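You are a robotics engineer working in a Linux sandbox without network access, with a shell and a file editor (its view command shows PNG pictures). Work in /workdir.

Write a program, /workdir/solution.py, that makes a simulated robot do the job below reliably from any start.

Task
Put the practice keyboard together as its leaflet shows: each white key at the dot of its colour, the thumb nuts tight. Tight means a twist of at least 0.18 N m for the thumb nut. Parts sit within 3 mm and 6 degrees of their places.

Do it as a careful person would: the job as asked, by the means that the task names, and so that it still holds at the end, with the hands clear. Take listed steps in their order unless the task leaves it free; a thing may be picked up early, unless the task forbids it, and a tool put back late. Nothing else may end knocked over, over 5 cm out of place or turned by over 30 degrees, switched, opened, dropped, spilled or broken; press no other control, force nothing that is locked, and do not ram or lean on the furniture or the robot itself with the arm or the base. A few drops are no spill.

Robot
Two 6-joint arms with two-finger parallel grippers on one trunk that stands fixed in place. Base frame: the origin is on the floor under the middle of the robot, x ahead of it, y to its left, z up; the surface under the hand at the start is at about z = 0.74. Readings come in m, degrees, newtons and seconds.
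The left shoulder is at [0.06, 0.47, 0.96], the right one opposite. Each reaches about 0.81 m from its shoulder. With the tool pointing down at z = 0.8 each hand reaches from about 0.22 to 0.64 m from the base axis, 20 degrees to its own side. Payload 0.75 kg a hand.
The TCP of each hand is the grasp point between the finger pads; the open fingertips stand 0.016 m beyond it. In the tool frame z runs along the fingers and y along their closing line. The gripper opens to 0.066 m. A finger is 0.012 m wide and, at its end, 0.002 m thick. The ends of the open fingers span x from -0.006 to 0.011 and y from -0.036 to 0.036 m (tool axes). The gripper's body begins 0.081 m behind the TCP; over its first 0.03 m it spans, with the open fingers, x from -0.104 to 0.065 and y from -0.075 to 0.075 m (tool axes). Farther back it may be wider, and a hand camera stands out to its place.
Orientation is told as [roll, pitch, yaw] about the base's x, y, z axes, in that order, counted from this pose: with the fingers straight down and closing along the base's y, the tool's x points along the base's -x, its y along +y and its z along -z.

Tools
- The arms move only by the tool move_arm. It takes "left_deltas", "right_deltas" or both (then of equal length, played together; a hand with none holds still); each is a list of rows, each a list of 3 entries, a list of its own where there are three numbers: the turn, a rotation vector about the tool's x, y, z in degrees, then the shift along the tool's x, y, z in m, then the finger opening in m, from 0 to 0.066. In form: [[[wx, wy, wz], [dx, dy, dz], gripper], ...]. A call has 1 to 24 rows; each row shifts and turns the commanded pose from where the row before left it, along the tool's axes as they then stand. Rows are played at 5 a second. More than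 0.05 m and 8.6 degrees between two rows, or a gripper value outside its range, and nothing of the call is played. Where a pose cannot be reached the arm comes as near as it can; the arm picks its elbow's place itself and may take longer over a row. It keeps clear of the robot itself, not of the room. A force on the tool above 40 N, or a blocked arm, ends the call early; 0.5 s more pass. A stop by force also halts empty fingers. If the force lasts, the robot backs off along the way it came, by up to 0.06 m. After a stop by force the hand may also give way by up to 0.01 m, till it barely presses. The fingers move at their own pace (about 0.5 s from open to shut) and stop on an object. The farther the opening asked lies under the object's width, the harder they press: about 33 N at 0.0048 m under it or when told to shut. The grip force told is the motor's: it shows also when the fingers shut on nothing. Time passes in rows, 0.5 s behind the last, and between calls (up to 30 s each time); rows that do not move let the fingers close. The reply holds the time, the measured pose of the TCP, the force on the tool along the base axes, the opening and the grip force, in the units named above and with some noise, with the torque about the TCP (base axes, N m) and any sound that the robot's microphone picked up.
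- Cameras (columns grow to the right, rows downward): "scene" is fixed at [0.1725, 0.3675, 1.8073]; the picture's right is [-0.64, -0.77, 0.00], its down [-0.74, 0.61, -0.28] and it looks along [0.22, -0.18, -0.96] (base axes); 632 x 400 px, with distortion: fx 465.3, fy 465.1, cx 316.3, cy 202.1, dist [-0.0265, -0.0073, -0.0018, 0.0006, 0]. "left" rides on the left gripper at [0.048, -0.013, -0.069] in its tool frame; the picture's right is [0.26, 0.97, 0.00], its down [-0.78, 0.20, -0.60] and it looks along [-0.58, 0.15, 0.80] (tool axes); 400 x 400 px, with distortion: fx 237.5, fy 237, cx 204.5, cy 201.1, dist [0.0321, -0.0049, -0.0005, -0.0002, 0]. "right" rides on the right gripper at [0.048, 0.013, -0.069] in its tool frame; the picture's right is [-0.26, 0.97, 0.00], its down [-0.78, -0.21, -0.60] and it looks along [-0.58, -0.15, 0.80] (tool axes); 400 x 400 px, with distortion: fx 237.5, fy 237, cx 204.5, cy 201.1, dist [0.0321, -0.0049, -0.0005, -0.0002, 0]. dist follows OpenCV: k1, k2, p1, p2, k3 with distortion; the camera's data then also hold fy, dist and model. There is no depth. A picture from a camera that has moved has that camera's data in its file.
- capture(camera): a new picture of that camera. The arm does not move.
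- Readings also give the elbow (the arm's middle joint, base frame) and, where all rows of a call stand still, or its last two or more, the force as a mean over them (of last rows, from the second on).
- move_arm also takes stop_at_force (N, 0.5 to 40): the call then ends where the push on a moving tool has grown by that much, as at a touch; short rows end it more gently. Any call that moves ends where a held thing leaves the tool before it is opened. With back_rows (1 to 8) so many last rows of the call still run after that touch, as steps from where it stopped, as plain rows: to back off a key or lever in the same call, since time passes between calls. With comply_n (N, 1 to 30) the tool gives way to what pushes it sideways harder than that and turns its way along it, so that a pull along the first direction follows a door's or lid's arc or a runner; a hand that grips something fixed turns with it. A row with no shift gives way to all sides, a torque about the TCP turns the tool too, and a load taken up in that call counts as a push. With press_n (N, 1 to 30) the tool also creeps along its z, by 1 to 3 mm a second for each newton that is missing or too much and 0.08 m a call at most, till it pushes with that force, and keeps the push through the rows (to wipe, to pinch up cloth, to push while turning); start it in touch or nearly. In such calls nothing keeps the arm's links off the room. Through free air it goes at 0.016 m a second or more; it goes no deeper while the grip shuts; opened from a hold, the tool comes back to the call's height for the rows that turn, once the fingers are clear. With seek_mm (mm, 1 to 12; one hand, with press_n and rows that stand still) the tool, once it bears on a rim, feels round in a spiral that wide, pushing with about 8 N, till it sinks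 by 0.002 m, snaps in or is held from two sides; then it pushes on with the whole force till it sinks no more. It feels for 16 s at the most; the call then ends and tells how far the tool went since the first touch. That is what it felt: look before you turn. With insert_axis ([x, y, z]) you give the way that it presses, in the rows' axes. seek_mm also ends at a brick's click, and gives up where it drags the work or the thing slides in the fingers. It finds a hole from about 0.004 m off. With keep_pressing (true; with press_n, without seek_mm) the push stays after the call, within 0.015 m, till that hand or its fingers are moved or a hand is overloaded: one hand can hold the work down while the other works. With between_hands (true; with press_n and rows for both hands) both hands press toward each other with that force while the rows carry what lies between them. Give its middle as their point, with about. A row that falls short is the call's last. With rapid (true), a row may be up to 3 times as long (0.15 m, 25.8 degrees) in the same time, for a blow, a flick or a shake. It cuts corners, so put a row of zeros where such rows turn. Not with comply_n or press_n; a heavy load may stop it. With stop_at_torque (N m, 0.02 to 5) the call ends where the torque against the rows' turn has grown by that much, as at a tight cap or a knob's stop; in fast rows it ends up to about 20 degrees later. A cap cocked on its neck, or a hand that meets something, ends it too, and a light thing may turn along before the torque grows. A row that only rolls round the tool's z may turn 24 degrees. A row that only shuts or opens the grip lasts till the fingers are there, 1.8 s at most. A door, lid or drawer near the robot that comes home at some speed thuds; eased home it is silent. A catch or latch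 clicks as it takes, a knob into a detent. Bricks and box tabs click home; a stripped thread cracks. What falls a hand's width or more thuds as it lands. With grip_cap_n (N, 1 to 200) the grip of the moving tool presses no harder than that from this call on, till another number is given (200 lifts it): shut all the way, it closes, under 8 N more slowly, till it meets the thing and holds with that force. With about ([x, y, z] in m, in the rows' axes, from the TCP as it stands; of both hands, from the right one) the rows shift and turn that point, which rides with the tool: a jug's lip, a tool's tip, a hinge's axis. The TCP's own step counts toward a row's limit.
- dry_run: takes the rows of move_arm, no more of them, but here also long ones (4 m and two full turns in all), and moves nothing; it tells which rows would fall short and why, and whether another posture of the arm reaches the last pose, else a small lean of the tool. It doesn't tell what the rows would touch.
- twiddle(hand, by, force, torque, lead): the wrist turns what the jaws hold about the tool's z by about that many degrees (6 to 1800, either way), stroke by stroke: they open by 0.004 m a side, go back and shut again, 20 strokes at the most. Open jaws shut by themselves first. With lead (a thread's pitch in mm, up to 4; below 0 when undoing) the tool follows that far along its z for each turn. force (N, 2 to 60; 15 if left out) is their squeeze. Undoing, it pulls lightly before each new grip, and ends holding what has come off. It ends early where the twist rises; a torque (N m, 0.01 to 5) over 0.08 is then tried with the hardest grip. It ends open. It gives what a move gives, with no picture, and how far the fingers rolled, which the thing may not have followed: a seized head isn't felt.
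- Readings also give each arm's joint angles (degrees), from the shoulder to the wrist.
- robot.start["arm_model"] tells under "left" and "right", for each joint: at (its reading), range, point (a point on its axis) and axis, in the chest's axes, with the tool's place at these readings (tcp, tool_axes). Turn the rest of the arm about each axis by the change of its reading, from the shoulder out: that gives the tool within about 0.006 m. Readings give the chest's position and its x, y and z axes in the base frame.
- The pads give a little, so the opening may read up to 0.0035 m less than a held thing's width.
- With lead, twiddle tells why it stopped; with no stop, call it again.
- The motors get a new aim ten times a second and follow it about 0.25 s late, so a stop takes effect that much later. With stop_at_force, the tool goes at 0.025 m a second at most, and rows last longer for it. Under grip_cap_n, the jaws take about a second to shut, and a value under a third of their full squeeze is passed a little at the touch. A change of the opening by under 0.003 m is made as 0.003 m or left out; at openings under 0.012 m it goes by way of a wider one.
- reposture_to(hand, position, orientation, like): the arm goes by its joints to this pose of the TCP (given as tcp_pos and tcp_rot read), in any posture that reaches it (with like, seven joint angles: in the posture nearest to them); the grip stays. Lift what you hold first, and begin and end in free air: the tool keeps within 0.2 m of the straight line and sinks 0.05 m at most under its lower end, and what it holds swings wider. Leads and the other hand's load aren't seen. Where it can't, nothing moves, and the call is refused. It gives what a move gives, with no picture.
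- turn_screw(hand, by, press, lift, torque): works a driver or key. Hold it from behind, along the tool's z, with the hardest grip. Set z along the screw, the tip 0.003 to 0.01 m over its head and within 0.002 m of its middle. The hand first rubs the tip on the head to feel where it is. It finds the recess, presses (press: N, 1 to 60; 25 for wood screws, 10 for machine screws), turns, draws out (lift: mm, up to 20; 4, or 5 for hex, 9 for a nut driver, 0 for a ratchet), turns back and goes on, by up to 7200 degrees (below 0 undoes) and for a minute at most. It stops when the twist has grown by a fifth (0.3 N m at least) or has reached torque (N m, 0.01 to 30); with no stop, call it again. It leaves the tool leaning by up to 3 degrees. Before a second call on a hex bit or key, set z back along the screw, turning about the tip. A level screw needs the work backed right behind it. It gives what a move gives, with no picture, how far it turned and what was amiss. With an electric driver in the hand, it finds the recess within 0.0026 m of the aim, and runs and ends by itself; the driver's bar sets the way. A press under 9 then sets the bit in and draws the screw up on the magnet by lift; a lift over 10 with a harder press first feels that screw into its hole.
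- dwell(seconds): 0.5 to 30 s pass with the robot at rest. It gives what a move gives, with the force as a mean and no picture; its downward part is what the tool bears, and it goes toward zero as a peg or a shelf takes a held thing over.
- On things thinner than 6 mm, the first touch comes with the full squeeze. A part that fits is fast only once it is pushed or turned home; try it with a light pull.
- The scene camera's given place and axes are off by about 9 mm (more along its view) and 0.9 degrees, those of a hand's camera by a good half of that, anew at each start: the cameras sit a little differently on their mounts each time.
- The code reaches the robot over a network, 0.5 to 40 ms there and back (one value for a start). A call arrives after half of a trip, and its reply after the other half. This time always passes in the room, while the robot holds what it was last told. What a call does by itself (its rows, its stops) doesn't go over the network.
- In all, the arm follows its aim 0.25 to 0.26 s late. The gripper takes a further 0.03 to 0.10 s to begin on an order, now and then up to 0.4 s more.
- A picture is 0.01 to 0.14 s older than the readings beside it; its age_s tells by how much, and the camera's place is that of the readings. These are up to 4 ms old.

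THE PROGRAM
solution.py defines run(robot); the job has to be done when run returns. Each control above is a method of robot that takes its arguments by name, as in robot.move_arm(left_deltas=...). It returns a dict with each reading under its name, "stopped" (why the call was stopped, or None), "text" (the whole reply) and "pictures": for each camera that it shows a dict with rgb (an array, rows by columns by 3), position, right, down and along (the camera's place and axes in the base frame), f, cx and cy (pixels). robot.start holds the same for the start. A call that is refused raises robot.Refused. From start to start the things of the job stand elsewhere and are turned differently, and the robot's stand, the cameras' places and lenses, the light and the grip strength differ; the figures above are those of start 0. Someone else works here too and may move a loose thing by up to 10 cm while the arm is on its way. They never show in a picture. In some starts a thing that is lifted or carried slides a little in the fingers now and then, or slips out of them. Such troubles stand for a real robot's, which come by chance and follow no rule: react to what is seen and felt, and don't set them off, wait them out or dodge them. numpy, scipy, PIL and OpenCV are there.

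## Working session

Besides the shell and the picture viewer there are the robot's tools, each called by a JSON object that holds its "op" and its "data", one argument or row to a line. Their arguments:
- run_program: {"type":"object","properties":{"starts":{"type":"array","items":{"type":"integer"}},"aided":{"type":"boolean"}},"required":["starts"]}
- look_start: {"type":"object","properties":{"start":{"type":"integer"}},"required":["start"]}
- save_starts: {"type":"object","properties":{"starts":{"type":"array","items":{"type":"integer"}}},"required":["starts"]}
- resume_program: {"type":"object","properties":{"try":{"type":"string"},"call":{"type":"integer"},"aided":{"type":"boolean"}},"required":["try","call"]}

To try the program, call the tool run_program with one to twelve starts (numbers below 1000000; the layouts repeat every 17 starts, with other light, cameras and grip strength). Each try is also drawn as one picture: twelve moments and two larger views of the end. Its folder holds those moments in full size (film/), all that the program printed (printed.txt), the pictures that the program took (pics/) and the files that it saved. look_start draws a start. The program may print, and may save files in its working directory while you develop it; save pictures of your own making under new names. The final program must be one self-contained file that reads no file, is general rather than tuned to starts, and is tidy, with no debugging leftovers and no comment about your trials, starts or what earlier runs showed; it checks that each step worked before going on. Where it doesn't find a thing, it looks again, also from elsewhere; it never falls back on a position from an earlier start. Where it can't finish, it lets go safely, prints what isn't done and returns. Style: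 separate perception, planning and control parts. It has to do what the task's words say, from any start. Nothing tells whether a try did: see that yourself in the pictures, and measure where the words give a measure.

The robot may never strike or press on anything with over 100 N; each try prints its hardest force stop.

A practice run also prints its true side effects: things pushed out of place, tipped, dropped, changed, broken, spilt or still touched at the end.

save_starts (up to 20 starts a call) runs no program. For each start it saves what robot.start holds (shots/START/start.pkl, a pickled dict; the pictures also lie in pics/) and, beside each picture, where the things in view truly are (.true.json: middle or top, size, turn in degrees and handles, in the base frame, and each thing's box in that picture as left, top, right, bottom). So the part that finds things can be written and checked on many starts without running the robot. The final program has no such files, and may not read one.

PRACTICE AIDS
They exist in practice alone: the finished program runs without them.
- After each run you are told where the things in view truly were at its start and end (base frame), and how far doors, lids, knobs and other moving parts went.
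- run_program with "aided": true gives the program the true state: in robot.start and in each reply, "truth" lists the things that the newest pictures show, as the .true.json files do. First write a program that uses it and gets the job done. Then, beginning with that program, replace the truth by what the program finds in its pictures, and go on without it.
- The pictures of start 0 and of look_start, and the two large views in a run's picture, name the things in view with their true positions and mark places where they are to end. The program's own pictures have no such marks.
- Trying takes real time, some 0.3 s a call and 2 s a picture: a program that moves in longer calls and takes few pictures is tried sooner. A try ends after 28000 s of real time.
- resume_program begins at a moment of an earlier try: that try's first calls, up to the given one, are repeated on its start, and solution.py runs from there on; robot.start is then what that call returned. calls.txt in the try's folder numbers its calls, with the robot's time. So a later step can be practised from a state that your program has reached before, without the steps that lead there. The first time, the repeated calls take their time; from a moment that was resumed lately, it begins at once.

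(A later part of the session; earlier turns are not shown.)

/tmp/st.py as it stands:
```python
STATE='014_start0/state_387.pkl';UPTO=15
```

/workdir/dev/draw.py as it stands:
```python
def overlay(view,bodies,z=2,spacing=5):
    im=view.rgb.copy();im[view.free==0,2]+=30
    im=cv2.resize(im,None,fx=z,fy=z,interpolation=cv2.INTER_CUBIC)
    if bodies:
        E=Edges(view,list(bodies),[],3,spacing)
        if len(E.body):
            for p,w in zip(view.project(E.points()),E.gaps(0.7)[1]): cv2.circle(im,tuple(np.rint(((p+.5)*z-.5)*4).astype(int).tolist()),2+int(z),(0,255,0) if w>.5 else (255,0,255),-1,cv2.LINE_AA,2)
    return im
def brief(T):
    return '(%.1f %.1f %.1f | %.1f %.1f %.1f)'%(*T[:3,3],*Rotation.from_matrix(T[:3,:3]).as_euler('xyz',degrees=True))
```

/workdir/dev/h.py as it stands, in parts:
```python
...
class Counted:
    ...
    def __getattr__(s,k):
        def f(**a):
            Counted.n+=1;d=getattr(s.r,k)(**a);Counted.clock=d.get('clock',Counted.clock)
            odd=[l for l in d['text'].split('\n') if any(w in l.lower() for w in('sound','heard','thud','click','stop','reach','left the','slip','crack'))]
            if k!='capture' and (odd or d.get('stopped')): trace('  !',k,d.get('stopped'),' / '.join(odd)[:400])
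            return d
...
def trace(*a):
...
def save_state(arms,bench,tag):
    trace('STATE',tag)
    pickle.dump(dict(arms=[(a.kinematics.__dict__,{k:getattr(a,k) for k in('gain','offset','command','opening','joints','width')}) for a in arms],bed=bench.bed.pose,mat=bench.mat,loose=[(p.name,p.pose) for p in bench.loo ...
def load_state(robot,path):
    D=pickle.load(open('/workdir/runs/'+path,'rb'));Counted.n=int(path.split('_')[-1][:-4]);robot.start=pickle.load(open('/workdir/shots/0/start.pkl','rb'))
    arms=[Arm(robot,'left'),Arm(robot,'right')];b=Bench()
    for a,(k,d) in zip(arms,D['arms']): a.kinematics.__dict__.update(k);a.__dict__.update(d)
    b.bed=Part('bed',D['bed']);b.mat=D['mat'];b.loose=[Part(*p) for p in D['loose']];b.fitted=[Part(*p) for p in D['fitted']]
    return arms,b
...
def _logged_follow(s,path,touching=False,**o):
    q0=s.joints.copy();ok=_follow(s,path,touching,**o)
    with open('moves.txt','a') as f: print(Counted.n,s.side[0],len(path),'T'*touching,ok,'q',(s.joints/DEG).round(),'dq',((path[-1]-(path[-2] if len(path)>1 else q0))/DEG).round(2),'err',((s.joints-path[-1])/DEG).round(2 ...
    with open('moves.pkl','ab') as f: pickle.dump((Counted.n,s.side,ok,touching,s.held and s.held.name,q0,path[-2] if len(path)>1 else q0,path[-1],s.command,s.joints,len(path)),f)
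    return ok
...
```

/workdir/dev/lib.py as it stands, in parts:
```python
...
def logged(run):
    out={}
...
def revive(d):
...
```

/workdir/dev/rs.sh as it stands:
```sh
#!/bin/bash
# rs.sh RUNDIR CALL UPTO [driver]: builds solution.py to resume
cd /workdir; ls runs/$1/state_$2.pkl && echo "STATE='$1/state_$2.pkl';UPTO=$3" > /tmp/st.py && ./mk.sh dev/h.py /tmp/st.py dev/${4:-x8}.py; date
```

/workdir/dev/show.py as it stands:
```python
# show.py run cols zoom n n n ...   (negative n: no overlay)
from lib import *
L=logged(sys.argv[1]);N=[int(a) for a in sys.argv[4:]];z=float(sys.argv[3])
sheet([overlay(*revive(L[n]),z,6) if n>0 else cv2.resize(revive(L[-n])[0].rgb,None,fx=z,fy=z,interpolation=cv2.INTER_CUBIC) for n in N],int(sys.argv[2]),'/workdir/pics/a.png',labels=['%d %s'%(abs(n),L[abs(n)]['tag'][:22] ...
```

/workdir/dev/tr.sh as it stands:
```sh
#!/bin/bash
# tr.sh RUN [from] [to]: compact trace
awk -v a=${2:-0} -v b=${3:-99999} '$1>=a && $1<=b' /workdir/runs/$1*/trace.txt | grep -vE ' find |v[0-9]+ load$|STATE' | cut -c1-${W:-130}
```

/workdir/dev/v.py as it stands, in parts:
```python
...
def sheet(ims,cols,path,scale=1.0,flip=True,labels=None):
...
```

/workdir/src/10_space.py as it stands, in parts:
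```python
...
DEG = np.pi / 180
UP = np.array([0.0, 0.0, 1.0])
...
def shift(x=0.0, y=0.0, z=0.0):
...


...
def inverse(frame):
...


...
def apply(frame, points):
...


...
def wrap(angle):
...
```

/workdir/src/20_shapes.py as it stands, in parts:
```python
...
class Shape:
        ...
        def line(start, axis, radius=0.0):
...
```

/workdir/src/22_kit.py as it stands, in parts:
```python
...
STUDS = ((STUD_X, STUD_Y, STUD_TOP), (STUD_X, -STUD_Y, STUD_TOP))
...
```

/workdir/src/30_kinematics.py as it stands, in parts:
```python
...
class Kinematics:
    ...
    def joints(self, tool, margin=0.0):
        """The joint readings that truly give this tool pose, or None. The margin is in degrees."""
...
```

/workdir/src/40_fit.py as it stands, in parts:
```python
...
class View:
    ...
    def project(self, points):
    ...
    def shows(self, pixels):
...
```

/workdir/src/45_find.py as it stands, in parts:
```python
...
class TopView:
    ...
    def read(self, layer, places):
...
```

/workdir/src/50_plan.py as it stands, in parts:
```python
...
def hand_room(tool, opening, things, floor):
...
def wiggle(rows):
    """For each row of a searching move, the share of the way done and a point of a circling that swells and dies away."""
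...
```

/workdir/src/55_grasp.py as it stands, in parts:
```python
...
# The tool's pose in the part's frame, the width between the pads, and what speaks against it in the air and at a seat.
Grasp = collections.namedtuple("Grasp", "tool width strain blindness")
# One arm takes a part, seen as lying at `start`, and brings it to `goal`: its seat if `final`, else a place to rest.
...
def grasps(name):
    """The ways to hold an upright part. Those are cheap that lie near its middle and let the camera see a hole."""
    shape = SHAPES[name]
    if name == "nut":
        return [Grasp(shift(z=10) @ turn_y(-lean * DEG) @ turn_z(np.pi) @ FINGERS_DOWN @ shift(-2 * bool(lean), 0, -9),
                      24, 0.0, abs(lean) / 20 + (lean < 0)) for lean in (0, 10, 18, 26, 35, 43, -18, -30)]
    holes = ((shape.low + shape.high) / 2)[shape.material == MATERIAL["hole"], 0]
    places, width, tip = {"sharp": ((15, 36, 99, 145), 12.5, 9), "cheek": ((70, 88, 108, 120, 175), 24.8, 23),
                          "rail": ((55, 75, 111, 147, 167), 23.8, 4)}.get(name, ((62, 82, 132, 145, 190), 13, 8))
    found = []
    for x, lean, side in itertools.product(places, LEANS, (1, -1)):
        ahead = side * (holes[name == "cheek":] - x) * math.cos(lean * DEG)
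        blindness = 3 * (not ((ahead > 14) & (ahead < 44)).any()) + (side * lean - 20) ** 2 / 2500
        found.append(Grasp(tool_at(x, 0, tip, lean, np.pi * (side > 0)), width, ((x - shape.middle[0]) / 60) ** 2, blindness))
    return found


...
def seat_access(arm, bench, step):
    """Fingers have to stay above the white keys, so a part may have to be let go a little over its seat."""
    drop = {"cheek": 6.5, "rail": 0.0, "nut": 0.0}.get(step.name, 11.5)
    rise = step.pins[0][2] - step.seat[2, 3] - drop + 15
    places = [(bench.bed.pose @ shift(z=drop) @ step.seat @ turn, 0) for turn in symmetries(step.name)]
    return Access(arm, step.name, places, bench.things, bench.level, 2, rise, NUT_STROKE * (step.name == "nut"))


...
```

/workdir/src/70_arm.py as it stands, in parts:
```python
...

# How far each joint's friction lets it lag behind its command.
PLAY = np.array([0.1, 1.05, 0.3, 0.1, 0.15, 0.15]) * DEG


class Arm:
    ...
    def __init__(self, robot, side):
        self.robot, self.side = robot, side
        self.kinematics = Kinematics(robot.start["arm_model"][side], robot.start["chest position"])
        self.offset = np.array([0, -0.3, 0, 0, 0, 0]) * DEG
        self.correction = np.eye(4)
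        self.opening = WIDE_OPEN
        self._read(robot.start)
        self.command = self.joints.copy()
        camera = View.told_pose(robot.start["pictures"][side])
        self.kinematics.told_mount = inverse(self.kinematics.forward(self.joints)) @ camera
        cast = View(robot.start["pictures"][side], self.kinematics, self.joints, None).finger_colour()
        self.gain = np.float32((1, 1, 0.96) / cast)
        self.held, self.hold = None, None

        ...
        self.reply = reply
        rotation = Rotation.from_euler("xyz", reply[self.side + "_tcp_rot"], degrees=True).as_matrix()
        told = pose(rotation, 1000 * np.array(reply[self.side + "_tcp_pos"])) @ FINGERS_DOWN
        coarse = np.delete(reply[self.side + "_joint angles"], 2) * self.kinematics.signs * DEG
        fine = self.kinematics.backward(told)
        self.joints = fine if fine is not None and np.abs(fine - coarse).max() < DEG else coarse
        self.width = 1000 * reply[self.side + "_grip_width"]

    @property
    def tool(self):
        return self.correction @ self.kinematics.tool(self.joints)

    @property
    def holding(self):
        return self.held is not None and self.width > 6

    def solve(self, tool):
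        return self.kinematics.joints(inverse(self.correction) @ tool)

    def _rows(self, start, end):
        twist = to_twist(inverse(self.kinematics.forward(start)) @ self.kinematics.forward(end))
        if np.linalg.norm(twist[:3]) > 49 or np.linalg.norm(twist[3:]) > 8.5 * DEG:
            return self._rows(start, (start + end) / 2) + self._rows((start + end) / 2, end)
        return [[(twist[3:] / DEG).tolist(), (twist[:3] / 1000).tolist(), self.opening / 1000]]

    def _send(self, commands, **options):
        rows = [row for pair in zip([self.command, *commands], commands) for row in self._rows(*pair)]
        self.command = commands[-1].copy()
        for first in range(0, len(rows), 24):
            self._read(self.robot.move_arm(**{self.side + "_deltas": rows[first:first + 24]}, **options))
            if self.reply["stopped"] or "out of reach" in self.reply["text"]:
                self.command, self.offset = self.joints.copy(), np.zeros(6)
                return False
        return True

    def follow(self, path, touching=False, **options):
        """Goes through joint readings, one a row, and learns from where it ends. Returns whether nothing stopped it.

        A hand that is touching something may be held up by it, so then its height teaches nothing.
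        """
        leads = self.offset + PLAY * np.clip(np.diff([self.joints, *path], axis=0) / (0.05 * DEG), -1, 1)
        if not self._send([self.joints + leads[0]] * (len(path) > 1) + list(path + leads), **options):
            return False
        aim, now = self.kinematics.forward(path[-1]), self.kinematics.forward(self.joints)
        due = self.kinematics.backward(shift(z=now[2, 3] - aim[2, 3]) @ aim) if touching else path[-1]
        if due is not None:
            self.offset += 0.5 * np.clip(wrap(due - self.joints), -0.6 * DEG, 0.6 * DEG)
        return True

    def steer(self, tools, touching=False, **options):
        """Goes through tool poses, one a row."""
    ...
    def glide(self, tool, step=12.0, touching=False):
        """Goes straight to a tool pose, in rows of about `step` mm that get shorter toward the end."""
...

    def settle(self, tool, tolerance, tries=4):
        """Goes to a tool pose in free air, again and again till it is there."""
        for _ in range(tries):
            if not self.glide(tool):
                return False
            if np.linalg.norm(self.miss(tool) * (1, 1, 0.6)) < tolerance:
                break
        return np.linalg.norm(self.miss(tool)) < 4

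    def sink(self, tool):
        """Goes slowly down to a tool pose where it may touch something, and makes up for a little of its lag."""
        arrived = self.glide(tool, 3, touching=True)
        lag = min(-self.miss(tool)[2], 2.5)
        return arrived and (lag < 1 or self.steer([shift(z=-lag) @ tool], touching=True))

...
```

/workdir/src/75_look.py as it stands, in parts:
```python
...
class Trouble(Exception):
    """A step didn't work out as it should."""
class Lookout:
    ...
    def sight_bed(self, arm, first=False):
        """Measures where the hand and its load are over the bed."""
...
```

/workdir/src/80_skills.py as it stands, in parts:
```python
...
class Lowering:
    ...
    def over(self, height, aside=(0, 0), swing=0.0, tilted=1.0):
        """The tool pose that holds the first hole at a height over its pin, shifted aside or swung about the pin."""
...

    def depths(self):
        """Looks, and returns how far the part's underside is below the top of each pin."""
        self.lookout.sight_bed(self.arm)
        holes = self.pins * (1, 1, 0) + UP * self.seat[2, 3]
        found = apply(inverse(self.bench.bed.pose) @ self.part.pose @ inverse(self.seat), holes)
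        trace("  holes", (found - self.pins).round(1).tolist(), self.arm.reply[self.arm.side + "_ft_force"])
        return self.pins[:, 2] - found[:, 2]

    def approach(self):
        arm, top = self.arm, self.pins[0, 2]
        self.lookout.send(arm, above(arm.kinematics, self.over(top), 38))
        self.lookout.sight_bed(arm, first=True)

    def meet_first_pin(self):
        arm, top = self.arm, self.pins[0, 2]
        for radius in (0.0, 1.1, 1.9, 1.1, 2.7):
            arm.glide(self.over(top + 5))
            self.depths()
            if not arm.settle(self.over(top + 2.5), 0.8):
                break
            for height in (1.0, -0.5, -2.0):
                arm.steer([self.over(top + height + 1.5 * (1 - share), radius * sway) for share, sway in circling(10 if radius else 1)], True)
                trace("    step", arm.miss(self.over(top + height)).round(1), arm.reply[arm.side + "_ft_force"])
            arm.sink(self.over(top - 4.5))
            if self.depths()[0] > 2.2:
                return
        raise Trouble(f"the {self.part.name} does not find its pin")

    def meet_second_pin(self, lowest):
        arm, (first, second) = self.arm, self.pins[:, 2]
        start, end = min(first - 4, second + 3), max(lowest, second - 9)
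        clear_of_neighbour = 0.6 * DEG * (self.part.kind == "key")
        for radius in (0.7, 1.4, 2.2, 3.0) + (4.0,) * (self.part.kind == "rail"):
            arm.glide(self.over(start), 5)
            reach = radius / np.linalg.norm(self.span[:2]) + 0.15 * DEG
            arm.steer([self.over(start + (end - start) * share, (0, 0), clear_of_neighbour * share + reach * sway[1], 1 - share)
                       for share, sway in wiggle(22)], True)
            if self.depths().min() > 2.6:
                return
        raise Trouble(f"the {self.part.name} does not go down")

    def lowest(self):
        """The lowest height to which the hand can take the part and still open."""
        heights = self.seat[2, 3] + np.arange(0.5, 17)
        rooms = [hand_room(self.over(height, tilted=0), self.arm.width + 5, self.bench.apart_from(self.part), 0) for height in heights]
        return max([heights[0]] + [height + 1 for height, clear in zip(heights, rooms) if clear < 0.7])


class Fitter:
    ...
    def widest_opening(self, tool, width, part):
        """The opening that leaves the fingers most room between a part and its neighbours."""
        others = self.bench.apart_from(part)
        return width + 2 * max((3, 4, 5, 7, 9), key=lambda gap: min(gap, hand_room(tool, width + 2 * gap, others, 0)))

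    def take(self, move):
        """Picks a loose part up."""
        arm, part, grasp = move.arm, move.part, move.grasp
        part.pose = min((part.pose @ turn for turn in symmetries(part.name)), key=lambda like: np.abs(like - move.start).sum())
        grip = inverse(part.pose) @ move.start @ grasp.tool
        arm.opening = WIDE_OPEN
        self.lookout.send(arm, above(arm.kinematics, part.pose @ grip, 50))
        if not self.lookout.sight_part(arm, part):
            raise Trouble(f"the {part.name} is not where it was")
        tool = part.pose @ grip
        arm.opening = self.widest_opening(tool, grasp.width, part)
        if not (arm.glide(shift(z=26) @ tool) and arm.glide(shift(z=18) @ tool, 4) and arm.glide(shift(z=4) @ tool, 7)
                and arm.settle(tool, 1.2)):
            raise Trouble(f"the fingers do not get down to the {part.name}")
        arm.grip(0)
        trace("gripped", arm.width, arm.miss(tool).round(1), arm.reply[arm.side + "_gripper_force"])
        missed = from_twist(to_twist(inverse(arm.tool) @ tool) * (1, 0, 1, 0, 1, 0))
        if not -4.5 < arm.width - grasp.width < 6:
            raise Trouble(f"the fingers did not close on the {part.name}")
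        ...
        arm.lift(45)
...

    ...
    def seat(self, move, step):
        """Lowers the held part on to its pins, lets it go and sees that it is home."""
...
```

```bash
cd /workdir && python3 - <<'E'
p='src/70_arm.py';s=open(p).read()
s=s.replace('''# How far each joint's friction lets it lag behind its command.
PLAY = np.array([0.1, 1.05, 0.3, 0.1, 0.15, 0.15]) * DEG
''','''def lead(joints, step):
    """How far ahead of the joints their command has to be, against weight and friction, for them to make a step."""
    load = max(math.sin(joints[1]), 0.0)
    play = np.array([0.1, 0.85 + 0.9 * load, 0.3, 0.1, 0.15, 0.15])
    return (play * np.clip(step / (0.05 * DEG), -1, 1) - (0, 0.2 + 0.6 * load, 0, 0, 0, 0)) * DEG
''')
s=s.replace('''        self.offset = np.array([0, -0.3, 0, 0, 0, 0]) * DEG
''','')
s=s.replace('''self.command, self.offset = self.joints.copy(), np.zeros(6)''','''self.command = self.joints.copy()''')
s=s.replace('''        leads = self.offset + PLAY * np.clip(np.diff([self.joints, *path], axis=0) / (0.05 * DEG), -1, 1)
''','''        leads = np.array([lead(after, after - before) for before, after in zip([self.joints, *path], path)])
''')
s=s.replace('''self.offset += 0.5 * np.clip(wrap(due - self.joints), -0.6 * DEG, 0.6 * DEG)''','''self.command -= 0.5 * np.clip(wrap(due - self.joints), -DEG, DEG)''')
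s=s.replace('''and learns from where it ends. Returns''','''and learns from its miss how the command has drifted. Returns''')
s=s.replace('''        """Goes through joint readings, one a row, and learns from its miss how the command has drifted. Returns whether nothing stopped it.

        A hand that is touching something may be held up by it, so then its height teaches nothing.
''','''        """Goes through joint readings, one a row. Returns whether nothing stopped it.

        Its miss tells how far the robot's command has drifted. A hand that is touching something may be held up by it,
        so then its height tells nothing.
''')
a=s.index('    def settle(');b=s.index('    def sink(')
s=s[:a]+'''    def settle(self, tool, sideways, upright, tries=4):
        """Goes to a tool pose in free air, again and again till it is there within these tolerances."""
        for _ in range(tries):
            if not self.glide(tool):
                return False
            miss = np.linalg.norm(self.miss(tool) / (sideways, sideways, upright))
            if miss < 1:
                break
        return miss < 2.5

'''+s[b:]
open(p,'w').write(s)
p='src/80_skills.py';s=open(p).read()
s=s.replace('''            if not arm.settle(self.over(top + 2.5), 0.8):
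                break
''','''            if not arm.settle(self.over(top + 2.5), 0.8, 1.3):
                continue
''')
s=s.replace('''key=lambda gap: min(gap, hand_room(tool, width + 2 * gap, others, 0)))''','''key=lambda gap: min(gap, hand_room(tool, width + 2 * gap, others, 0)))''').replace('max((3, 4, 5, 7, 9)','max((9, 7, 5, 4, 3)')
s=s.replace('''        if not (arm.glide(shift(z=26) @ tool) and arm.glide(shift(z=18) @ tool, 4) and arm.glide(shift(z=4) @ tool, 7)
                and arm.settle(tool, 1.2)):''','''        if not (arm.settle(shift(z=26) @ tool, 1.5, 4) and arm.glide(shift(z=3) @ tool, 6) and arm.miss(tool)[2] > -8
                and arm.settle(tool, 1.3, 1.8, 3)):''')
open(p,'w').write(s)
p='dev/h.py';s=open(p).read()
s=s.replace("'offset',","").replace("'off',(s.offset/DEG).round(2),","")
s=s.replace("a.__dict__.update(d)","a.__dict__.update(d);a.command=a.command-d.get('offset',0)")
open(p,'w').write(s)
E
dev/rs.sh 016_start0 432 15
```

```text
runs/016_start0/state_432.pkl
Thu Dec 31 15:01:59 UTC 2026
```

{"op": "resume_program", "data": {
  "try": "016_start0",
  "call": 432
}}

```text
start 0: the program ran to its end; ended at 960 s after 226 calls; force stops 1, the hardest at 42 N; side effects: none; picture: runs/017_start0/film.png
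truly, at the start (base frame, m): key bed middle [0.427, 0.189, 0.791], turned -90.0 degrees; do key middle [0.436, 0.516, 0.758], turned -90.0 degrees; re key middle [0.436, 0.387, 0.758], turned -90.0 degrees; mi key middle [0.435, 0.602, 0.758], turned -90.0 degrees; fa key middle [0.436, 0.344, 0.758], turned -90.0 degrees; sol key middle [0.436, 0.473, 0.758], turned -90.0 degrees; la key middle [0.436, 0.559, 0.758], turned -90.0 degrees; si key middle [0.436, 0.43, 0.758], turned -90.0 degrees; sharp key middle [0.451, 0.037, 0.763], turned -90.0 degrees; sharp key middle [0.451, -0.002, 0.763], turned -90.0 degrees; sharp key middle [0.451, -0.041, 0.763], turned -90.0 degrees; sharp key middle [0.522, -0.08, 0.763], turned -81.0 degrees; sharp key middle [0.451, -0.119, 0.763], turned -90.0 degrees; cheek block middle [0.438, -0.167, 0.767], turned -90.0 degrees; cheek block middle [0.317, -0.216, 0.767], turned -90.0 degrees; key stop rail middle [0.237, 0.36, 0.757], turned 86.0 degrees
truly, at the end (base frame, m): key bed middle [0.427, 0.189, 0.791], turned -90.0 degrees; do key middle [0.437, 0.259, 0.785], turned -90.0 degrees; re key middle [0.437, 0.236, 0.785], turned -90.0 degrees; mi key middle [0.437, 0.212, 0.785], turned -90.0 degrees; fa key middle [0.437, 0.189, 0.785], turned -90.0 degrees; sol key middle [0.437, 0.165, 0.785], turned -90.0 degrees; la key middle [0.438, 0.142, 0.785], turned -90.0 degrees; si key middle [0.438, 0.118, 0.785], turned -90.0 degrees; sharp key middle [0.461, 0.25, 0.79], turned -90.0 degrees; sharp key middle [0.46, 0.222, 0.79], turned -89.0 degrees; sharp key middle [0.46, 0.181, 0.79], turned -90.0 degrees; sharp key middle [0.462, 0.127, 0.79], turned -90.0 degrees; sharp key middle [0.461, 0.154, 0.79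], turned -89.0 degrees; cheek block middle [0.46, 0.056, 0.811], turned -26.0 degrees; cheek block middle [0.437, 0.287, 0.784], turned -90.0 degrees; key stop rail middle [0.238, 0.359, 0.757], turned 86.0 degrees
Traceback (most recent call last):
  File "solution.py", line 1842, in run
    F.seat(m,step);bench.loose.remove(m.part);bench.fitted.append(m.part);save_state(arms,bench,step.name)
    ~~~~~~^^^^^^^^
  File "solution.py", line 1794, in seat
    raise Trouble(f"the {part.name} is not in its seat")
<run_path>.Trouble: the cheek is not in its seat
```

```bash
cd /workdir; dev/tr.sh 017 | grep -E 'STEP|holes|release|seated|gripped|!' | cut -c1-120; ls runs/017*/state*
```

```text
432 0s STEP sharp right False 4.6 (102.0 0.0 24.0 | 180.0 0.0 180.0)
440 599s gripped 11.1 [ 0.4 -0.1 -0.5] 32.7
450 615s STEP sharp left True 2.0 (90.2 0.0 23.5 | 180.0 -24.0 -0.0)
457 629s gripped 11.1 [-0.5  1.  -0.1] 32.6
464 643s   holes [[-1.5, -0.4, 4.0], [-1.5, 0.1, 8.9]] [1.1, -0.1, 3.0]
473 649s   holes [[0.6, -0.5, -4.6], [0.6, -0.3, 1.4]] [0.5, -1.8, 3.3]
476 655s   holes [[-0.3, -0.1, -14.7], [-0.3, 0.3, -8.8]] [-1.0, 0.6, 2.6]
477 656s release 11.499999999999996 [0.  0.4 0. ]
482 662s v14 seated 0.75 (0.2 0.2 0.4 | 0.6 -0.8 0.0)
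482 662s STEP sharp right False 4.5 (87.9 0.0 22.4 | 180.0 -35.0 -0.0)
491 682s gripped 11.1 [ 0.2 -0.5  0.2] 33.0
503 705s STEP sharp left True 1.8 (90.2 0.0 23.5 | 180.0 -24.0 -0.0)
511 720s gripped 11.1 [-0.2 -0.   0.1] 33.1
517 728s   holes [[-0.7, -0.9, 5.1], [-0.7, -0.7, 9.7]] [1.1, -1.4, 3.3]
523 732s   holes [[-1.3, 0.1, -4.3], [-1.3, 0.0, 1.1]] [-0.6, 0.3, 3.3]
526 738s   holes [[0.5, 0.1, -14.7], [0.5, 0.4, -8.8]] [-2.9, 2.4, 3.6]
528 739s release 11.499999999999996 [-0.6  0.3 -1.2]
533 745s v28 seated 0.76 (0.4 0.1 0.4 | -0.4 -0.7 -0.2)
533 745s STEP cheek right False 3.3 (118.1 0.0 37.0 | 180.0 -30.0 180.0)
542 763s gripped 24.1 [-0.8 -0.7  0.3] 33.1
553 784s STEP cheek left True 1.4 (99.2 0.0 37.5 | 180.0 -24.0 -0.0)
563 803s gripped 24.400000000000002 [1.1 0.4 0.9] 33.1
570 816s   holes [[-1.2, -0.5, 5.0], [-1.2, -1.0, 60.2]] [1.2, -0.3, 3.0]
577 821s   holes [[-0.4, 0.4, -3.8], [-0.4, -0.3, 49.9]] [0.6, -1.6, 2.9]
580 830s   holes [[0.1, -0.5, -63.1], [0.2, 0.9, -9.4]] [-2.8, 1.0, 2.8]
581 831s release 6.5 [-0.2 -0.4  0.5]
586 837s v42 seated 0.57 (-0.4 0.6 -0.6 | -0.5 0.3 0.6)
586 837s STEP cheek right False 3.6 (114.8 0.0 38.0 | 180.0 -15.0 180.0)
594 854s gripped 24.400000000000002 [-0.3 -0.3  0.9] 32.7
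605 874s STEP cheek left True 1.7 (99.2 0.0 37.5 | 180.0 -24.0 -0.0)
614 892s gripped 24.400000000000002 [-0.6  0.3 -2.4] 33.1
621 905s   holes [[-0.5, -0.3, 4.7], [-0.5, -0.3, 59.3]] [1.8, -1.0, 2.7]
628 910s   holes [[0.9, -0.8, -1.8], [0.9, -0.6, 51.0]] [-4.8, 3.8, 5.9]
630 910s   holes [[-1.5, 0.5, 2.9], [-1.5, 0.9, 56.6]] [-0.3, -0.6, -6.7]
636 921s   holes [[-1.1, -0.0, -4.6], [-1.1, -0.4, 51.3]] [3.1, -2.1, 2.0]
639 930s   holes [[13.8, -1.9, -20.2], [22.6, -5.8, -6.7]] [-13.9, 15.1, 25.4]
641 934s release 3.5 [ -6.8   1.8 -21.9]
646 940s v60 seated 0.50 (-0.2 0.0 19.2 | 0.6 -0.5 0.8)
649 945s   ! move_arm stopped in row 4 (left hand): the force on the tool passed its limit at 42 N (the readings are fro
650 947s   ! move_arm None stops so far: 1, the hardest at 42 N
651 948s   ! move_arm None stops so far: 1, the hardest at 42 N
652 948s v61 seated 0.61 (0.2 0.4 6.8 | -0.3 -5.8 0.1)
653 950s   ! move_arm None stops so far: 1, the hardest at 42 N
654 952s   ! move_arm None stops so far: 1, the hardest at 42 N
655 957s   ! move_arm None stops so far: 1, the hardest at 42 N
656 959s   ! move_arm None stops so far: 1, the hardest at 42 N
657 960s   ! move_arm None stops so far: 1, the hardest at 42 N
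658 960s v62 seated 0.32 (0.1 -0.1 6.7 | 0.3 -0.1 -0.7)
runs/017_start0/state_482.pkl
runs/017_start0/state_533.pkl
runs/017_start0/state_586.pkl
```

```bash
cd /workdir; dev/tr.sh 017 614 646 | grep -v step| cut -c1-120; awk '$1>=633 && $1<=641' runs/017_start0/moves.txt | sed 's/  */ /g; s/dq \[[^]]*\]//' | cut -c1-200; python3 dev/show.py 017 3 1.3 55 57 59 60 61 62
```

```text
614 892s gripped 24.400000000000002 [-0.6  0.3 -2.4] 33.1
616 894s load cheek 0.88 (0.7 -0.3 -1.0 | 0.0 0.1 -0.0) 24.400000000000002
619 903s load cheek 0.91 (0.3 0.2 0.6 | -0.1 -0.9 0.1) 24.400000000000002
619 903s v49 bed 0.72 125 load 0.85 182 [ 0.1 -0.3  0.2 -0.1 -0.   0.2]
621 905s load cheek 0.91 (0.0 0.2 0.2 | -0.0 -0.2 0.1) 24.400000000000002
621 905s v51 bed 0.75 86 load 0.86 174 [ 0.4 -0.2  0.2 -0.   0.   0. ]
621 905s   holes [[-0.5, -0.3, 4.7], [-0.5, -0.3, 59.3]] [1.8, -1.0, 2.7]
628 910s load cheek 0.9 (0.0 0.1 0.3 | -0.0 0.3 0.1) 24.400000000000002
628 910s v53 bed 0.75 80 load 0.85 171 [ 0.5  0.3  0.1 -0.1 -0.   0.2]
628 910s   holes [[0.9, -0.8, -1.8], [0.9, -0.6, 51.0]] [-4.8, 3.8, 5.9]
630 910s load cheek 0.91 (-0.2 0.0 -0.3 | -0.1 0.6 -0.1) 24.400000000000002
630 910s v55 bed 0.79 80 load 0.85 181 [ 0.8  0.2  0.3  0.  -0.2  0.3]
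630 910s   holes [[-1.5, 0.5, 2.9], [-1.5, 0.9, 56.6]] [-0.3, -0.6, -6.7]
636 921s load cheek 0.9 (0.3 0.1 0.4 | -0.0 -1.0 0.3) 24.400000000000002
636 921s v57 bed 0.75 64 load 0.85 172 [ 1.   0.4 -0.4  0.  -0.   0. ]
636 921s   holes [[-1.1, -0.0, -4.6], [-1.1, -0.4, 51.3]] [3.1, -2.1, 2.0]
639 930s load cheek 0.68 (-5.3 0.6 1.1 | 0.0 22.0 -1.3) 24.8
639 930s v59 bed 0.71 48 load 0.61 105 [ 0.7  0.4 -0.4 -0.   0.1  0. ]
639 930s   holes [[13.8, -1.9, -20.2], [22.6, -5.8, -6.7]] [-13.9, 15.1, 25.4]
641 934s release 3.5 [ -6.8   1.8 -21.9]
646 940s v60 seated 0.50 (-0.2 0.0 19.2 | 0.6 -0.5 0.8)
633 l 10 T True q [-51. 31. 84. 20. 52. 114.]  err [ 0.03 -0.11 -0.08 -0.05 0.24 0.27] miss [-0.1 -0.4 -1.2] [-1.8, 3.1, -1.6] [-0.16, -0.06, -0.05] 24.4
634 l 10 T True q [-51. 31. 84. 20. 52. 113.]  err [-0.02 0.09 -0.23 -0.11 0.29 -0.12] miss [ 0.1 0.3 -0.2] [2.7, -3.7, -0.8] [0.2, 0.06, 0.04] 24.4
635 l 2 T True q [-51. 31. 85. 20. 52. 113.]  err [-0.04 -0.12 0.2 -0.13 -0.05 -0.07] miss [ 1. -0.2 0.1] [3.1, -2.1, 2.0] [0.15, 0.09, 0.11] 24.4
637 l 14 True q [-52. 33. 87. 23. 46. 108.]  err [-0.26 -2.5 -0.36 -0.26 1.39 -0.68] miss [ -0.7 3.6 -23.8] [-14.2, 9.9, 23.2] [0.51, 0.1, 0.61] 25.0
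638 l 22 T True q [-51. 35. 87. 25. 44. 107.]  err [ 0.15 -2.37 -0.29 0.71 0.56 -0.64] miss [ -6.5 2.5 -23.6] [-13.9, 15.1, 25.4] [0.49, -0.02, 0.5] 24.8
640 l 11 T True q [-44. 43. 68. -2. 66. 133.]  err [ 0.25 -1.77 -1.14 0.37 1.41 -0.58] miss [ -6.4 1.5 -22. ] [-15.7, 16.6, 21.5] [0.14, -0.31, 0.34] 24.4
641 l 1 T True q [-44. 43. 68. -2. 66. 133.]  err [ 0.28 -1.93 -1.32 0.27 1.83 -0.31] miss [ -6.3 1.5 -24.4] [-0.9, 3.3, 26.5] [0.43, 0.01, 0.34] 24.4
```

View /workdir/pics/a.png

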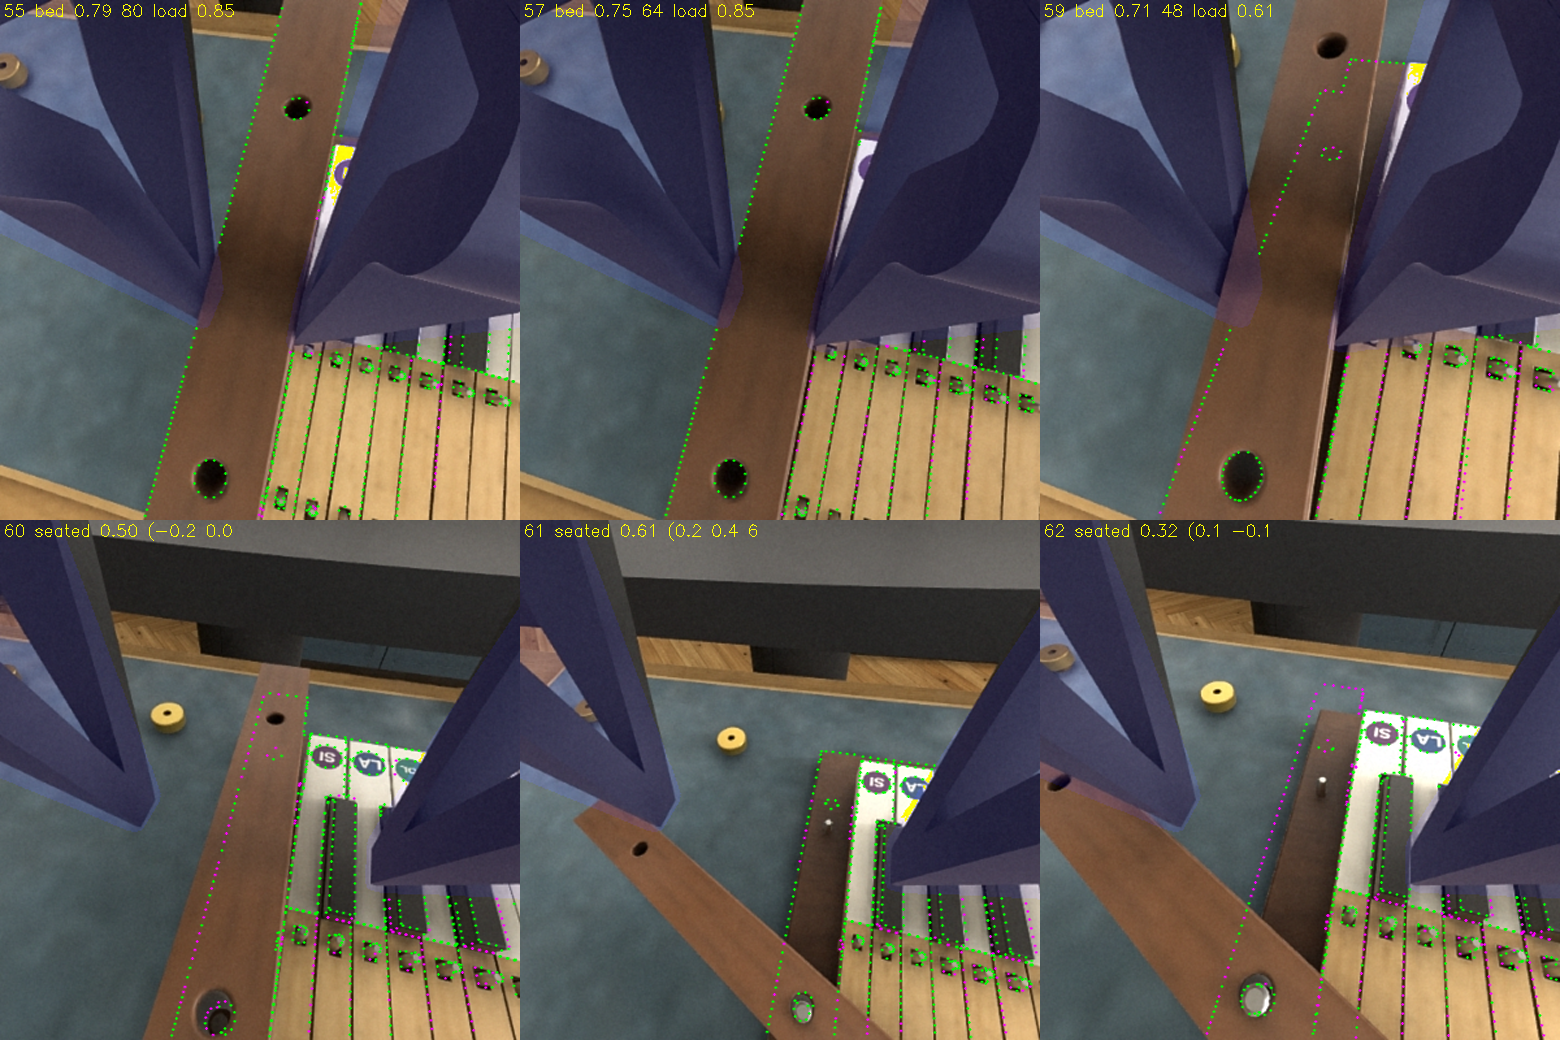

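```bash
cd /workdir && python3 - <<'E'
p='src/55_grasp.py';s=open(p).read()
s=s.replace('"cheek": ((70, 88, 108, 120, 175), 24.8, 23)','"cheek": ((70, 88, 108, 130, 140, 161), 24.8, 25)')
s=s.replace('''        found.append(Grasp(tool_at''','''        # A cheek that is pushed down far from its stud cocks on it.
        blindness += (name == "cheek") * max(0.0, abs(x - holes[1]) - 16) / 3
        found.append(Grasp(tool_at''').replace('blindness','awkwardness').replace('(ahead > 14)','(ahead > 12)')
s=s.replace('drop = {"cheek": 6.5,','drop = {"cheek": 5.5,')
open(p,'w').write(s)
p='src/80_skills.py';s=open(p).read()
a=s.index('    def meet_second_pin(');b=s.index('    def lowest(')
s=s[:a]+'''    def slide(self, end):
        """Takes the part along its first pin to a height, in short steps, and eases it wherever it binds."""
        arm, height, binds = self.arm, self.height, 0
        while height != end:
            height = max(end, height - 9)
            arm.glide(self.over(height), 3, touching=True)
            if arm.miss(self.over(height))[2] < -4.5:
                binds += 1
                self.depths()
                if binds > 4:
                    raise Trouble(f"the {self.part.name} binds on its pin")
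                height = self.height + 3
                arm.glide(self.over(height), 3, touching=True)

    def meet_second_pin(self, lowest):
        arm, (first, second) = self.arm, self.pins[:, 2]
        start, end = min(first - 4, second + 3), max(lowest, second - 9)
        clear_of_neighbour = 0.6 * DEG * (self.part.kind == "key")
        for radius in (0.7, 1.4, 2.2, 3.0) + (4.0,) * (self.part.kind == "rail"):
            self.slide(start)
            reach = radius / np.linalg.norm(self.span[:2]) + 0.15 * DEG
            arm.steer([self.over(start + (end - start) * share, (0, 0), clear_of_neighbour * share + reach * sway[1], 1 - share)
                       for share, sway in wiggle(22)], True)
            if self.depths().min() > 2.6:
                return
        raise Trouble(f"the {self.part.name} does not go down")

'''+s[b:]
a=s.index('    def depths(');b=s.index('    def approach(')
s=s[:a]+'''    @property
    def holes(self):
        """Where the lower ends of the part's holes were last seen, in the bed's frame."""
        holes = self.pins * (1, 1, 0) + UP * self.seat[2, 3]
        return apply(inverse(self.bench.bed.pose) @ self.part.pose @ inverse(self.seat), holes)

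    @property
    def height(self):
        return self.holes[0, 2]

    def depths(self):
        """Looks, and returns how deep each pin is in its hole; zero or less where it isn't in."""
        self.lookout.sight_bed(self.arm)
        offsets = self.pins - self.holes
        trace("  holes", (-offsets).round(1).tolist(), self.arm.reply[self.arm.side + "_ft_force"])
        return offsets[:, 2] * (np.linalg.norm(offsets[:, :2], axis=1) < 4)

'''+s[b:]
open(p,'w').write(s)
p='dev/h.py';s=open(p).read()
s=s.replace("'slip','crack'))]","'slip','crack')) and 'so far' not in l]")
open(p,'w').write(s)
E
dev/rs.sh 017_start0 586 15
```

```text
runs/017_start0/state_586.pkl
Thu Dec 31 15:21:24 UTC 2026
```

{"op": "resume_program", "data": {
  "try": "017_start0",
  "call": 586
}}

```text
start 0: the program ran to its end; ended at 927 s after 58 calls; force stops 0; side effects: octave cheek0 is still touched; picture: runs/018_start0/film.png
truly, at the start (base frame, m): key bed middle [0.427, 0.189, 0.791], turned -90.0 degrees; do key middle [0.436, 0.516, 0.758], turned -90.0 degrees; re key middle [0.436, 0.387, 0.758], turned -90.0 degrees; mi key middle [0.435, 0.602, 0.758], turned -90.0 degrees; fa key middle [0.436, 0.344, 0.758], turned -90.0 degrees; sol key middle [0.436, 0.473, 0.758], turned -90.0 degrees; la key middle [0.436, 0.559, 0.758], turned -90.0 degrees; si key middle [0.436, 0.43, 0.758], turned -90.0 degrees; sharp key middle [0.451, 0.037, 0.763], turned -90.0 degrees; sharp key middle [0.451, -0.002, 0.763], turned -90.0 degrees; sharp key middle [0.451, -0.041, 0.763], turned -90.0 degrees; sharp key middle [0.522, -0.08, 0.763], turned -81.0 degrees; sharp key middle [0.451, -0.119, 0.763], turned -90.0 degrees; cheek block middle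 [0.438, -0.167, 0.767], turned -90.0 degrees; cheek block middle [0.317, -0.216, 0.767], turned -90.0 degrees; key stop rail middle [0.237, 0.36, 0.757], turned 86.0 degrees
truly, at the end (base frame, m): key bed middle [0.427, 0.189, 0.791], turned -90.0 degrees; do key middle [0.437, 0.26, 0.785], turned -90.0 degrees; re key middle [0.437, 0.237, 0.785], turned -90.0 degrees; mi key middle [0.437, 0.212, 0.785], turned -90.0 degrees; fa key middle [0.437, 0.189, 0.785], turned -90.0 degrees; sol key middle [0.437, 0.166, 0.785], turned -90.0 degrees; la key middle [0.437, 0.142, 0.785], turned -90.0 degrees; si key middle [0.438, 0.119, 0.785], turned -90.0 degrees; sharp key middle [0.461, 0.251, 0.79], turned -90.0 degrees; sharp key middle [0.461, 0.222, 0.79], turned -90.0 degrees; sharp key middle [0.46, 0.181, 0.79], turned -90.0 degrees; sharp key middle [0.46, 0.127, 0.79], turned -90.0 degrees; sharp key middle [0.461, 0.154, 0.79], turned -89.0 degrees; cheek block middle [0.439, 0.092, 0.832], turned -90.0 degrees; cheek block middle [0.437, 0.287, 0.784], turned -90.0 degrees; key stop rail middle [0.238, 0.36, 0.757], turned 86.0 degrees
Traceback (most recent call last):
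  File "solution.py", line 1867, in run
    F.seat(m,step);bench.loose.remove(m.part);bench.fitted.append(m.part);save_state(arms,bench,step.name)
    ~~~~~~^^^^^^^^
  File "solution.py", line 1809, in seat
    lowering.meet_second_pin(lowering.lowest())
    ~~~~~~~~~~~~~~~~~~~~~~~~^^^^^^^^^^^^^^^^^^^
  File "solution.py", line 1717, in meet_second_pin
    self.slide(start)
    ~~~~~~~~~~^^^^^^^
  File "solution.py", line 1708, in slide
    raise Trouble(f"the {self.part.name} binds on its pin")
<run_path>.Trouble: the cheek binds on its pin
```

```bash
cd /workdir; dev/tr.sh 018 | grep -E 'STEP|holes|release|seated|gripped|!|load ' | cut -c1-120; ls runs/018*/state*
```

```text
586 0s STEP cheek right False 3.6 (114.8 0.0 40.0 | 180.0 -15.0 180.0)
594 854s gripped 24.400000000000002 [-0.3  0.1  0.6] 33.1
596 856s load cheek 0.95 (-0.0 0.2 -0.1 | 0.1 -0.6 -0.2) 24.400000000000002
599 865s load cheek 0.94 (0.4 0.1 -0.3 | 0.0 0.0 0.0) 24.400000000000002
605 874s STEP cheek left True 1.6 (118.9 0.0 38.4 | 180.0 -35.0 -0.0)
615 893s gripped 24.1 [-0.2 -0.  -1. ] 33.1
617 895s load cheek 0.88 (-0.3 -0.2 0.0 | -0.0 0.9 -0.3) 24.1
620 905s load cheek 0.93 (0.0 0.2 0.6 | 0.0 -1.2 0.1) 24.1
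620 905s v7 bed 0.82 87 load 0.88 186 [ 0.7  1.  -0.6  0.4 -0.1  0. ]
622 907s load cheek 0.94 (0.1 -0.0 0.2 | -0.0 -0.3 0.1) 24.1
622 907s v9 bed 0.80 79 load 0.87 175 [ 0.9  1.3 -0.3  0.4 -0.1 -0.1]
622 907s   holes [[0.1, 1.2, 3.8], [0.1, 0.5, 59.4]] [0.3, -1.0, 3.3]
628 910s load cheek 0.92 (-0.0 0.1 0.1 | 0.0 -0.2 -0.1) 24.1
628 910s v11 bed 0.57 95 load 0.89 159 [ 0.6  0.8 -0.2  0.4 -0.   0. ]
628 910s   holes [[-0.3, -0.6, -4.7], [-0.3, -1.0, 49.9]] [-2.7, -0.5, 4.4]
632 916s load cheek 0.93 (0.1 0.2 -0.1 | 0.2 -0.4 -0.6) 24.1
632 916s v13 bed 0.51 95 load 0.90 148 [ 0.6  0.7 -1.5  0.1  0.   0.2]
632 916s   holes [[-0.4, -1.4, -20.1], [-0.4, -2.1, 34.2]] [-10.5, 8.3, 14.6]
635 919s load cheek 0.93 (-0.0 0.1 0.0 | 0.0 -0.0 0.0) 24.1
635 919s v15 bed 0.61 93 load 0.90 148 [ 0.8  1.  -2.2 -0.1 -0.1  0.1]
635 919s   holes [[-0.7, 0.2, -19.4], [-0.7, 0.1, 35.3]] [-9.8, 8.7, 11.5]
638 922s load cheek 0.93 (0.0 0.1 -0.1 | 0.0 -0.8 -0.2) 24.400000000000002
638 922s v17 bed 0.65 94 load 0.89 145 [ 1.   1.  -2.4  0.   0.1 -0.3]
638 922s   holes [[-0.6, -0.3, -19.3], [-0.6, -1.5, 36.2]] [-8.7, 3.2, 14.2]
641 925s load cheek 0.94 (0.2 0.1 -0.2 | 0.1 -1.1 -0.3) 24.400000000000002
641 925s v19 bed 0.57 91 load 0.90 141 [ 0.8  0.8 -1.3  0.1  0.1 -0.4]
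641 925s   holes [[0.1, -1.1, -20.4], [0.1, -1.8, 34.9]] [-9.3, 2.9, 19.0]
644 927s load cheek 0.95 (0.0 0.1 -0.0 | 0.1 -0.3 -0.3) 24.400000000000002
644 927s v21 bed 0.64 90 load 0.91 140 [ 0.6  0.8 -1.4  0.2  0.  -0.2]
644 927s   holes [[-0.2, -0.8, -20.1], [-0.2, -0.7, 34.3]] [-7.8, 2.5, 10.9]ls: cannot access 'runs/018*/state*': No such file or directory
```

```bash
cd /workdir; python3 dev/show.py 018 3 1.3 7 9 13 -15 -17 -21
```

```text
(no output)
```

View /workdir/pics/a.png

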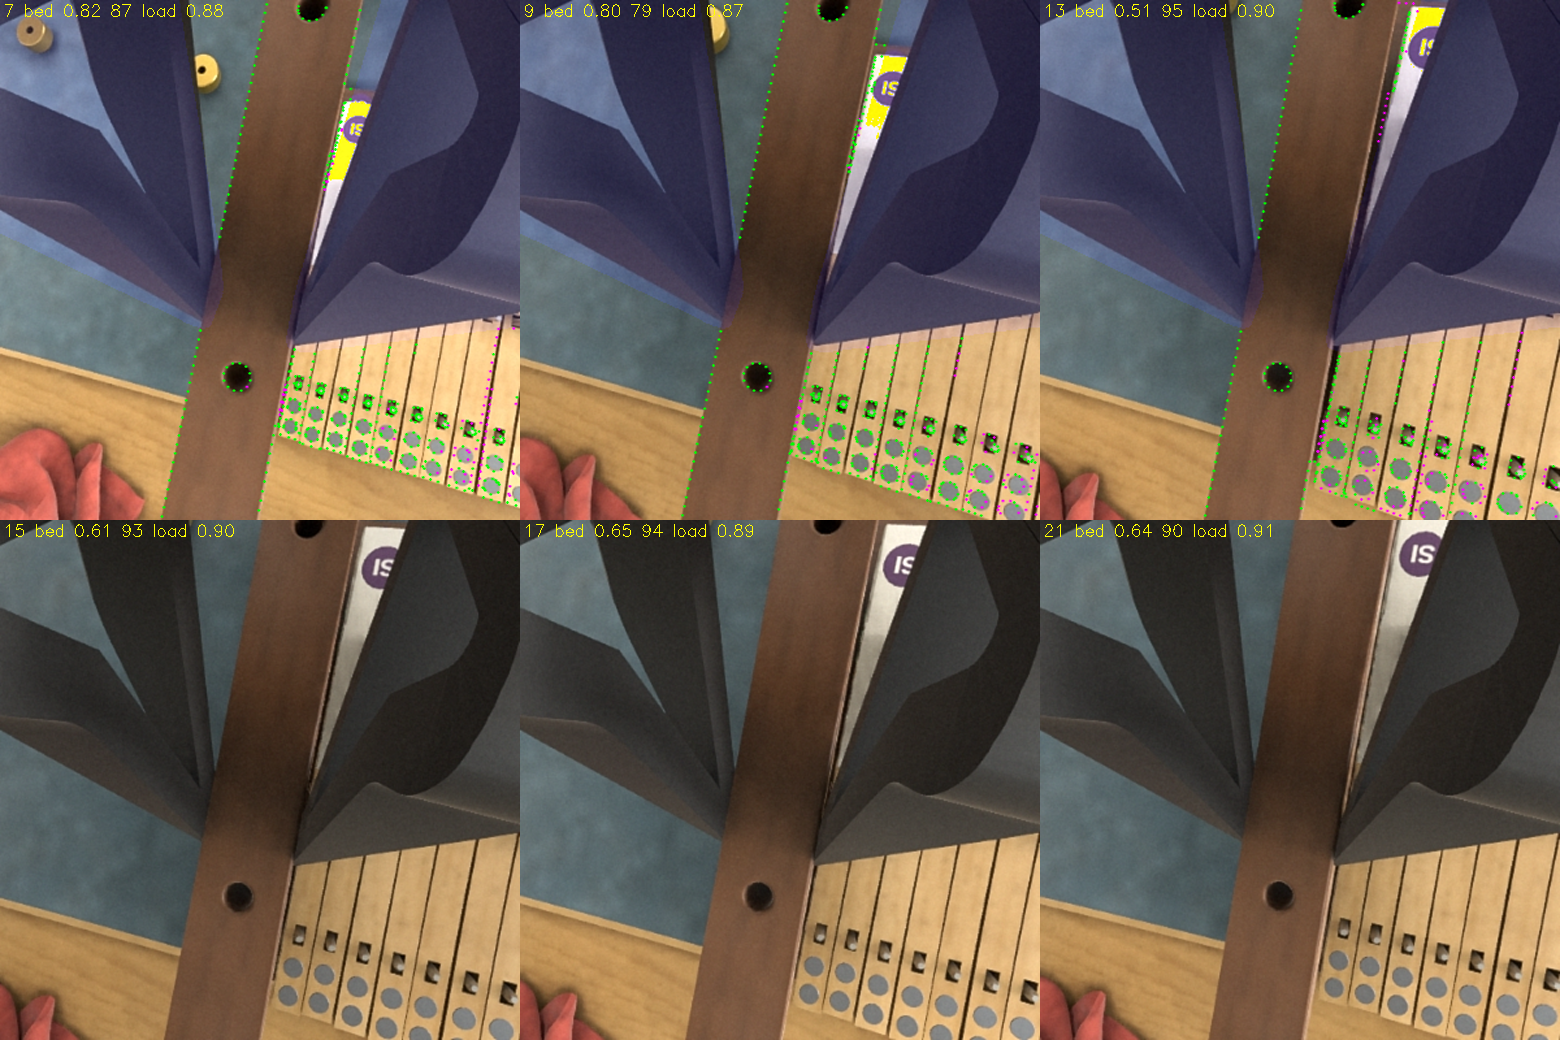

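```bash
cd /workdir && cat > dev/t4.py <<'E'
from lib import *
C=[]
for run in('012','013','016','017'):
  for n,d in logged(run).items():
    if not d['tag'].startswith(('bed','seated')): continue
    v,B=revive(d)
    if any(b.name=='cheek' for b in B): continue
    for s in STUDS:
        P=apply(B[0].pose,[(s[0],s[1],z) for z in(35,50,65,85)]);px=v.project(P)
        if v.shows(px).all(): C.append((np.linalg.norm(px[3]-px[0]),v,px,run,n))
C.sort(key=lambda c:-c[0]);ims=[]
for l,v,px,run,n in C[:40:4]:
    c=px.mean(0);a=np.degrees(np.arctan2(*(px[3]-px[0])[::-1]));M=cv2.getRotationMatrix2D(tuple(c),a+90,6);M[:,2]+=np.array([80,330])-c
    im=cv2.warpAffine(v.rgb,M,(160,660),flags=cv2.INTER_CUBIC)
    for p in px@M[:,:2].T+M[:,2]: cv2.line(im,(0,int(p[1])),(15,int(p[1])),(0,255,0),1)
    ims.append(im)
sheet(ims,10,'/workdir/pics/a.png',flip=False)
E
cd dev; python3 t4.py
```

```text
(no output)
```

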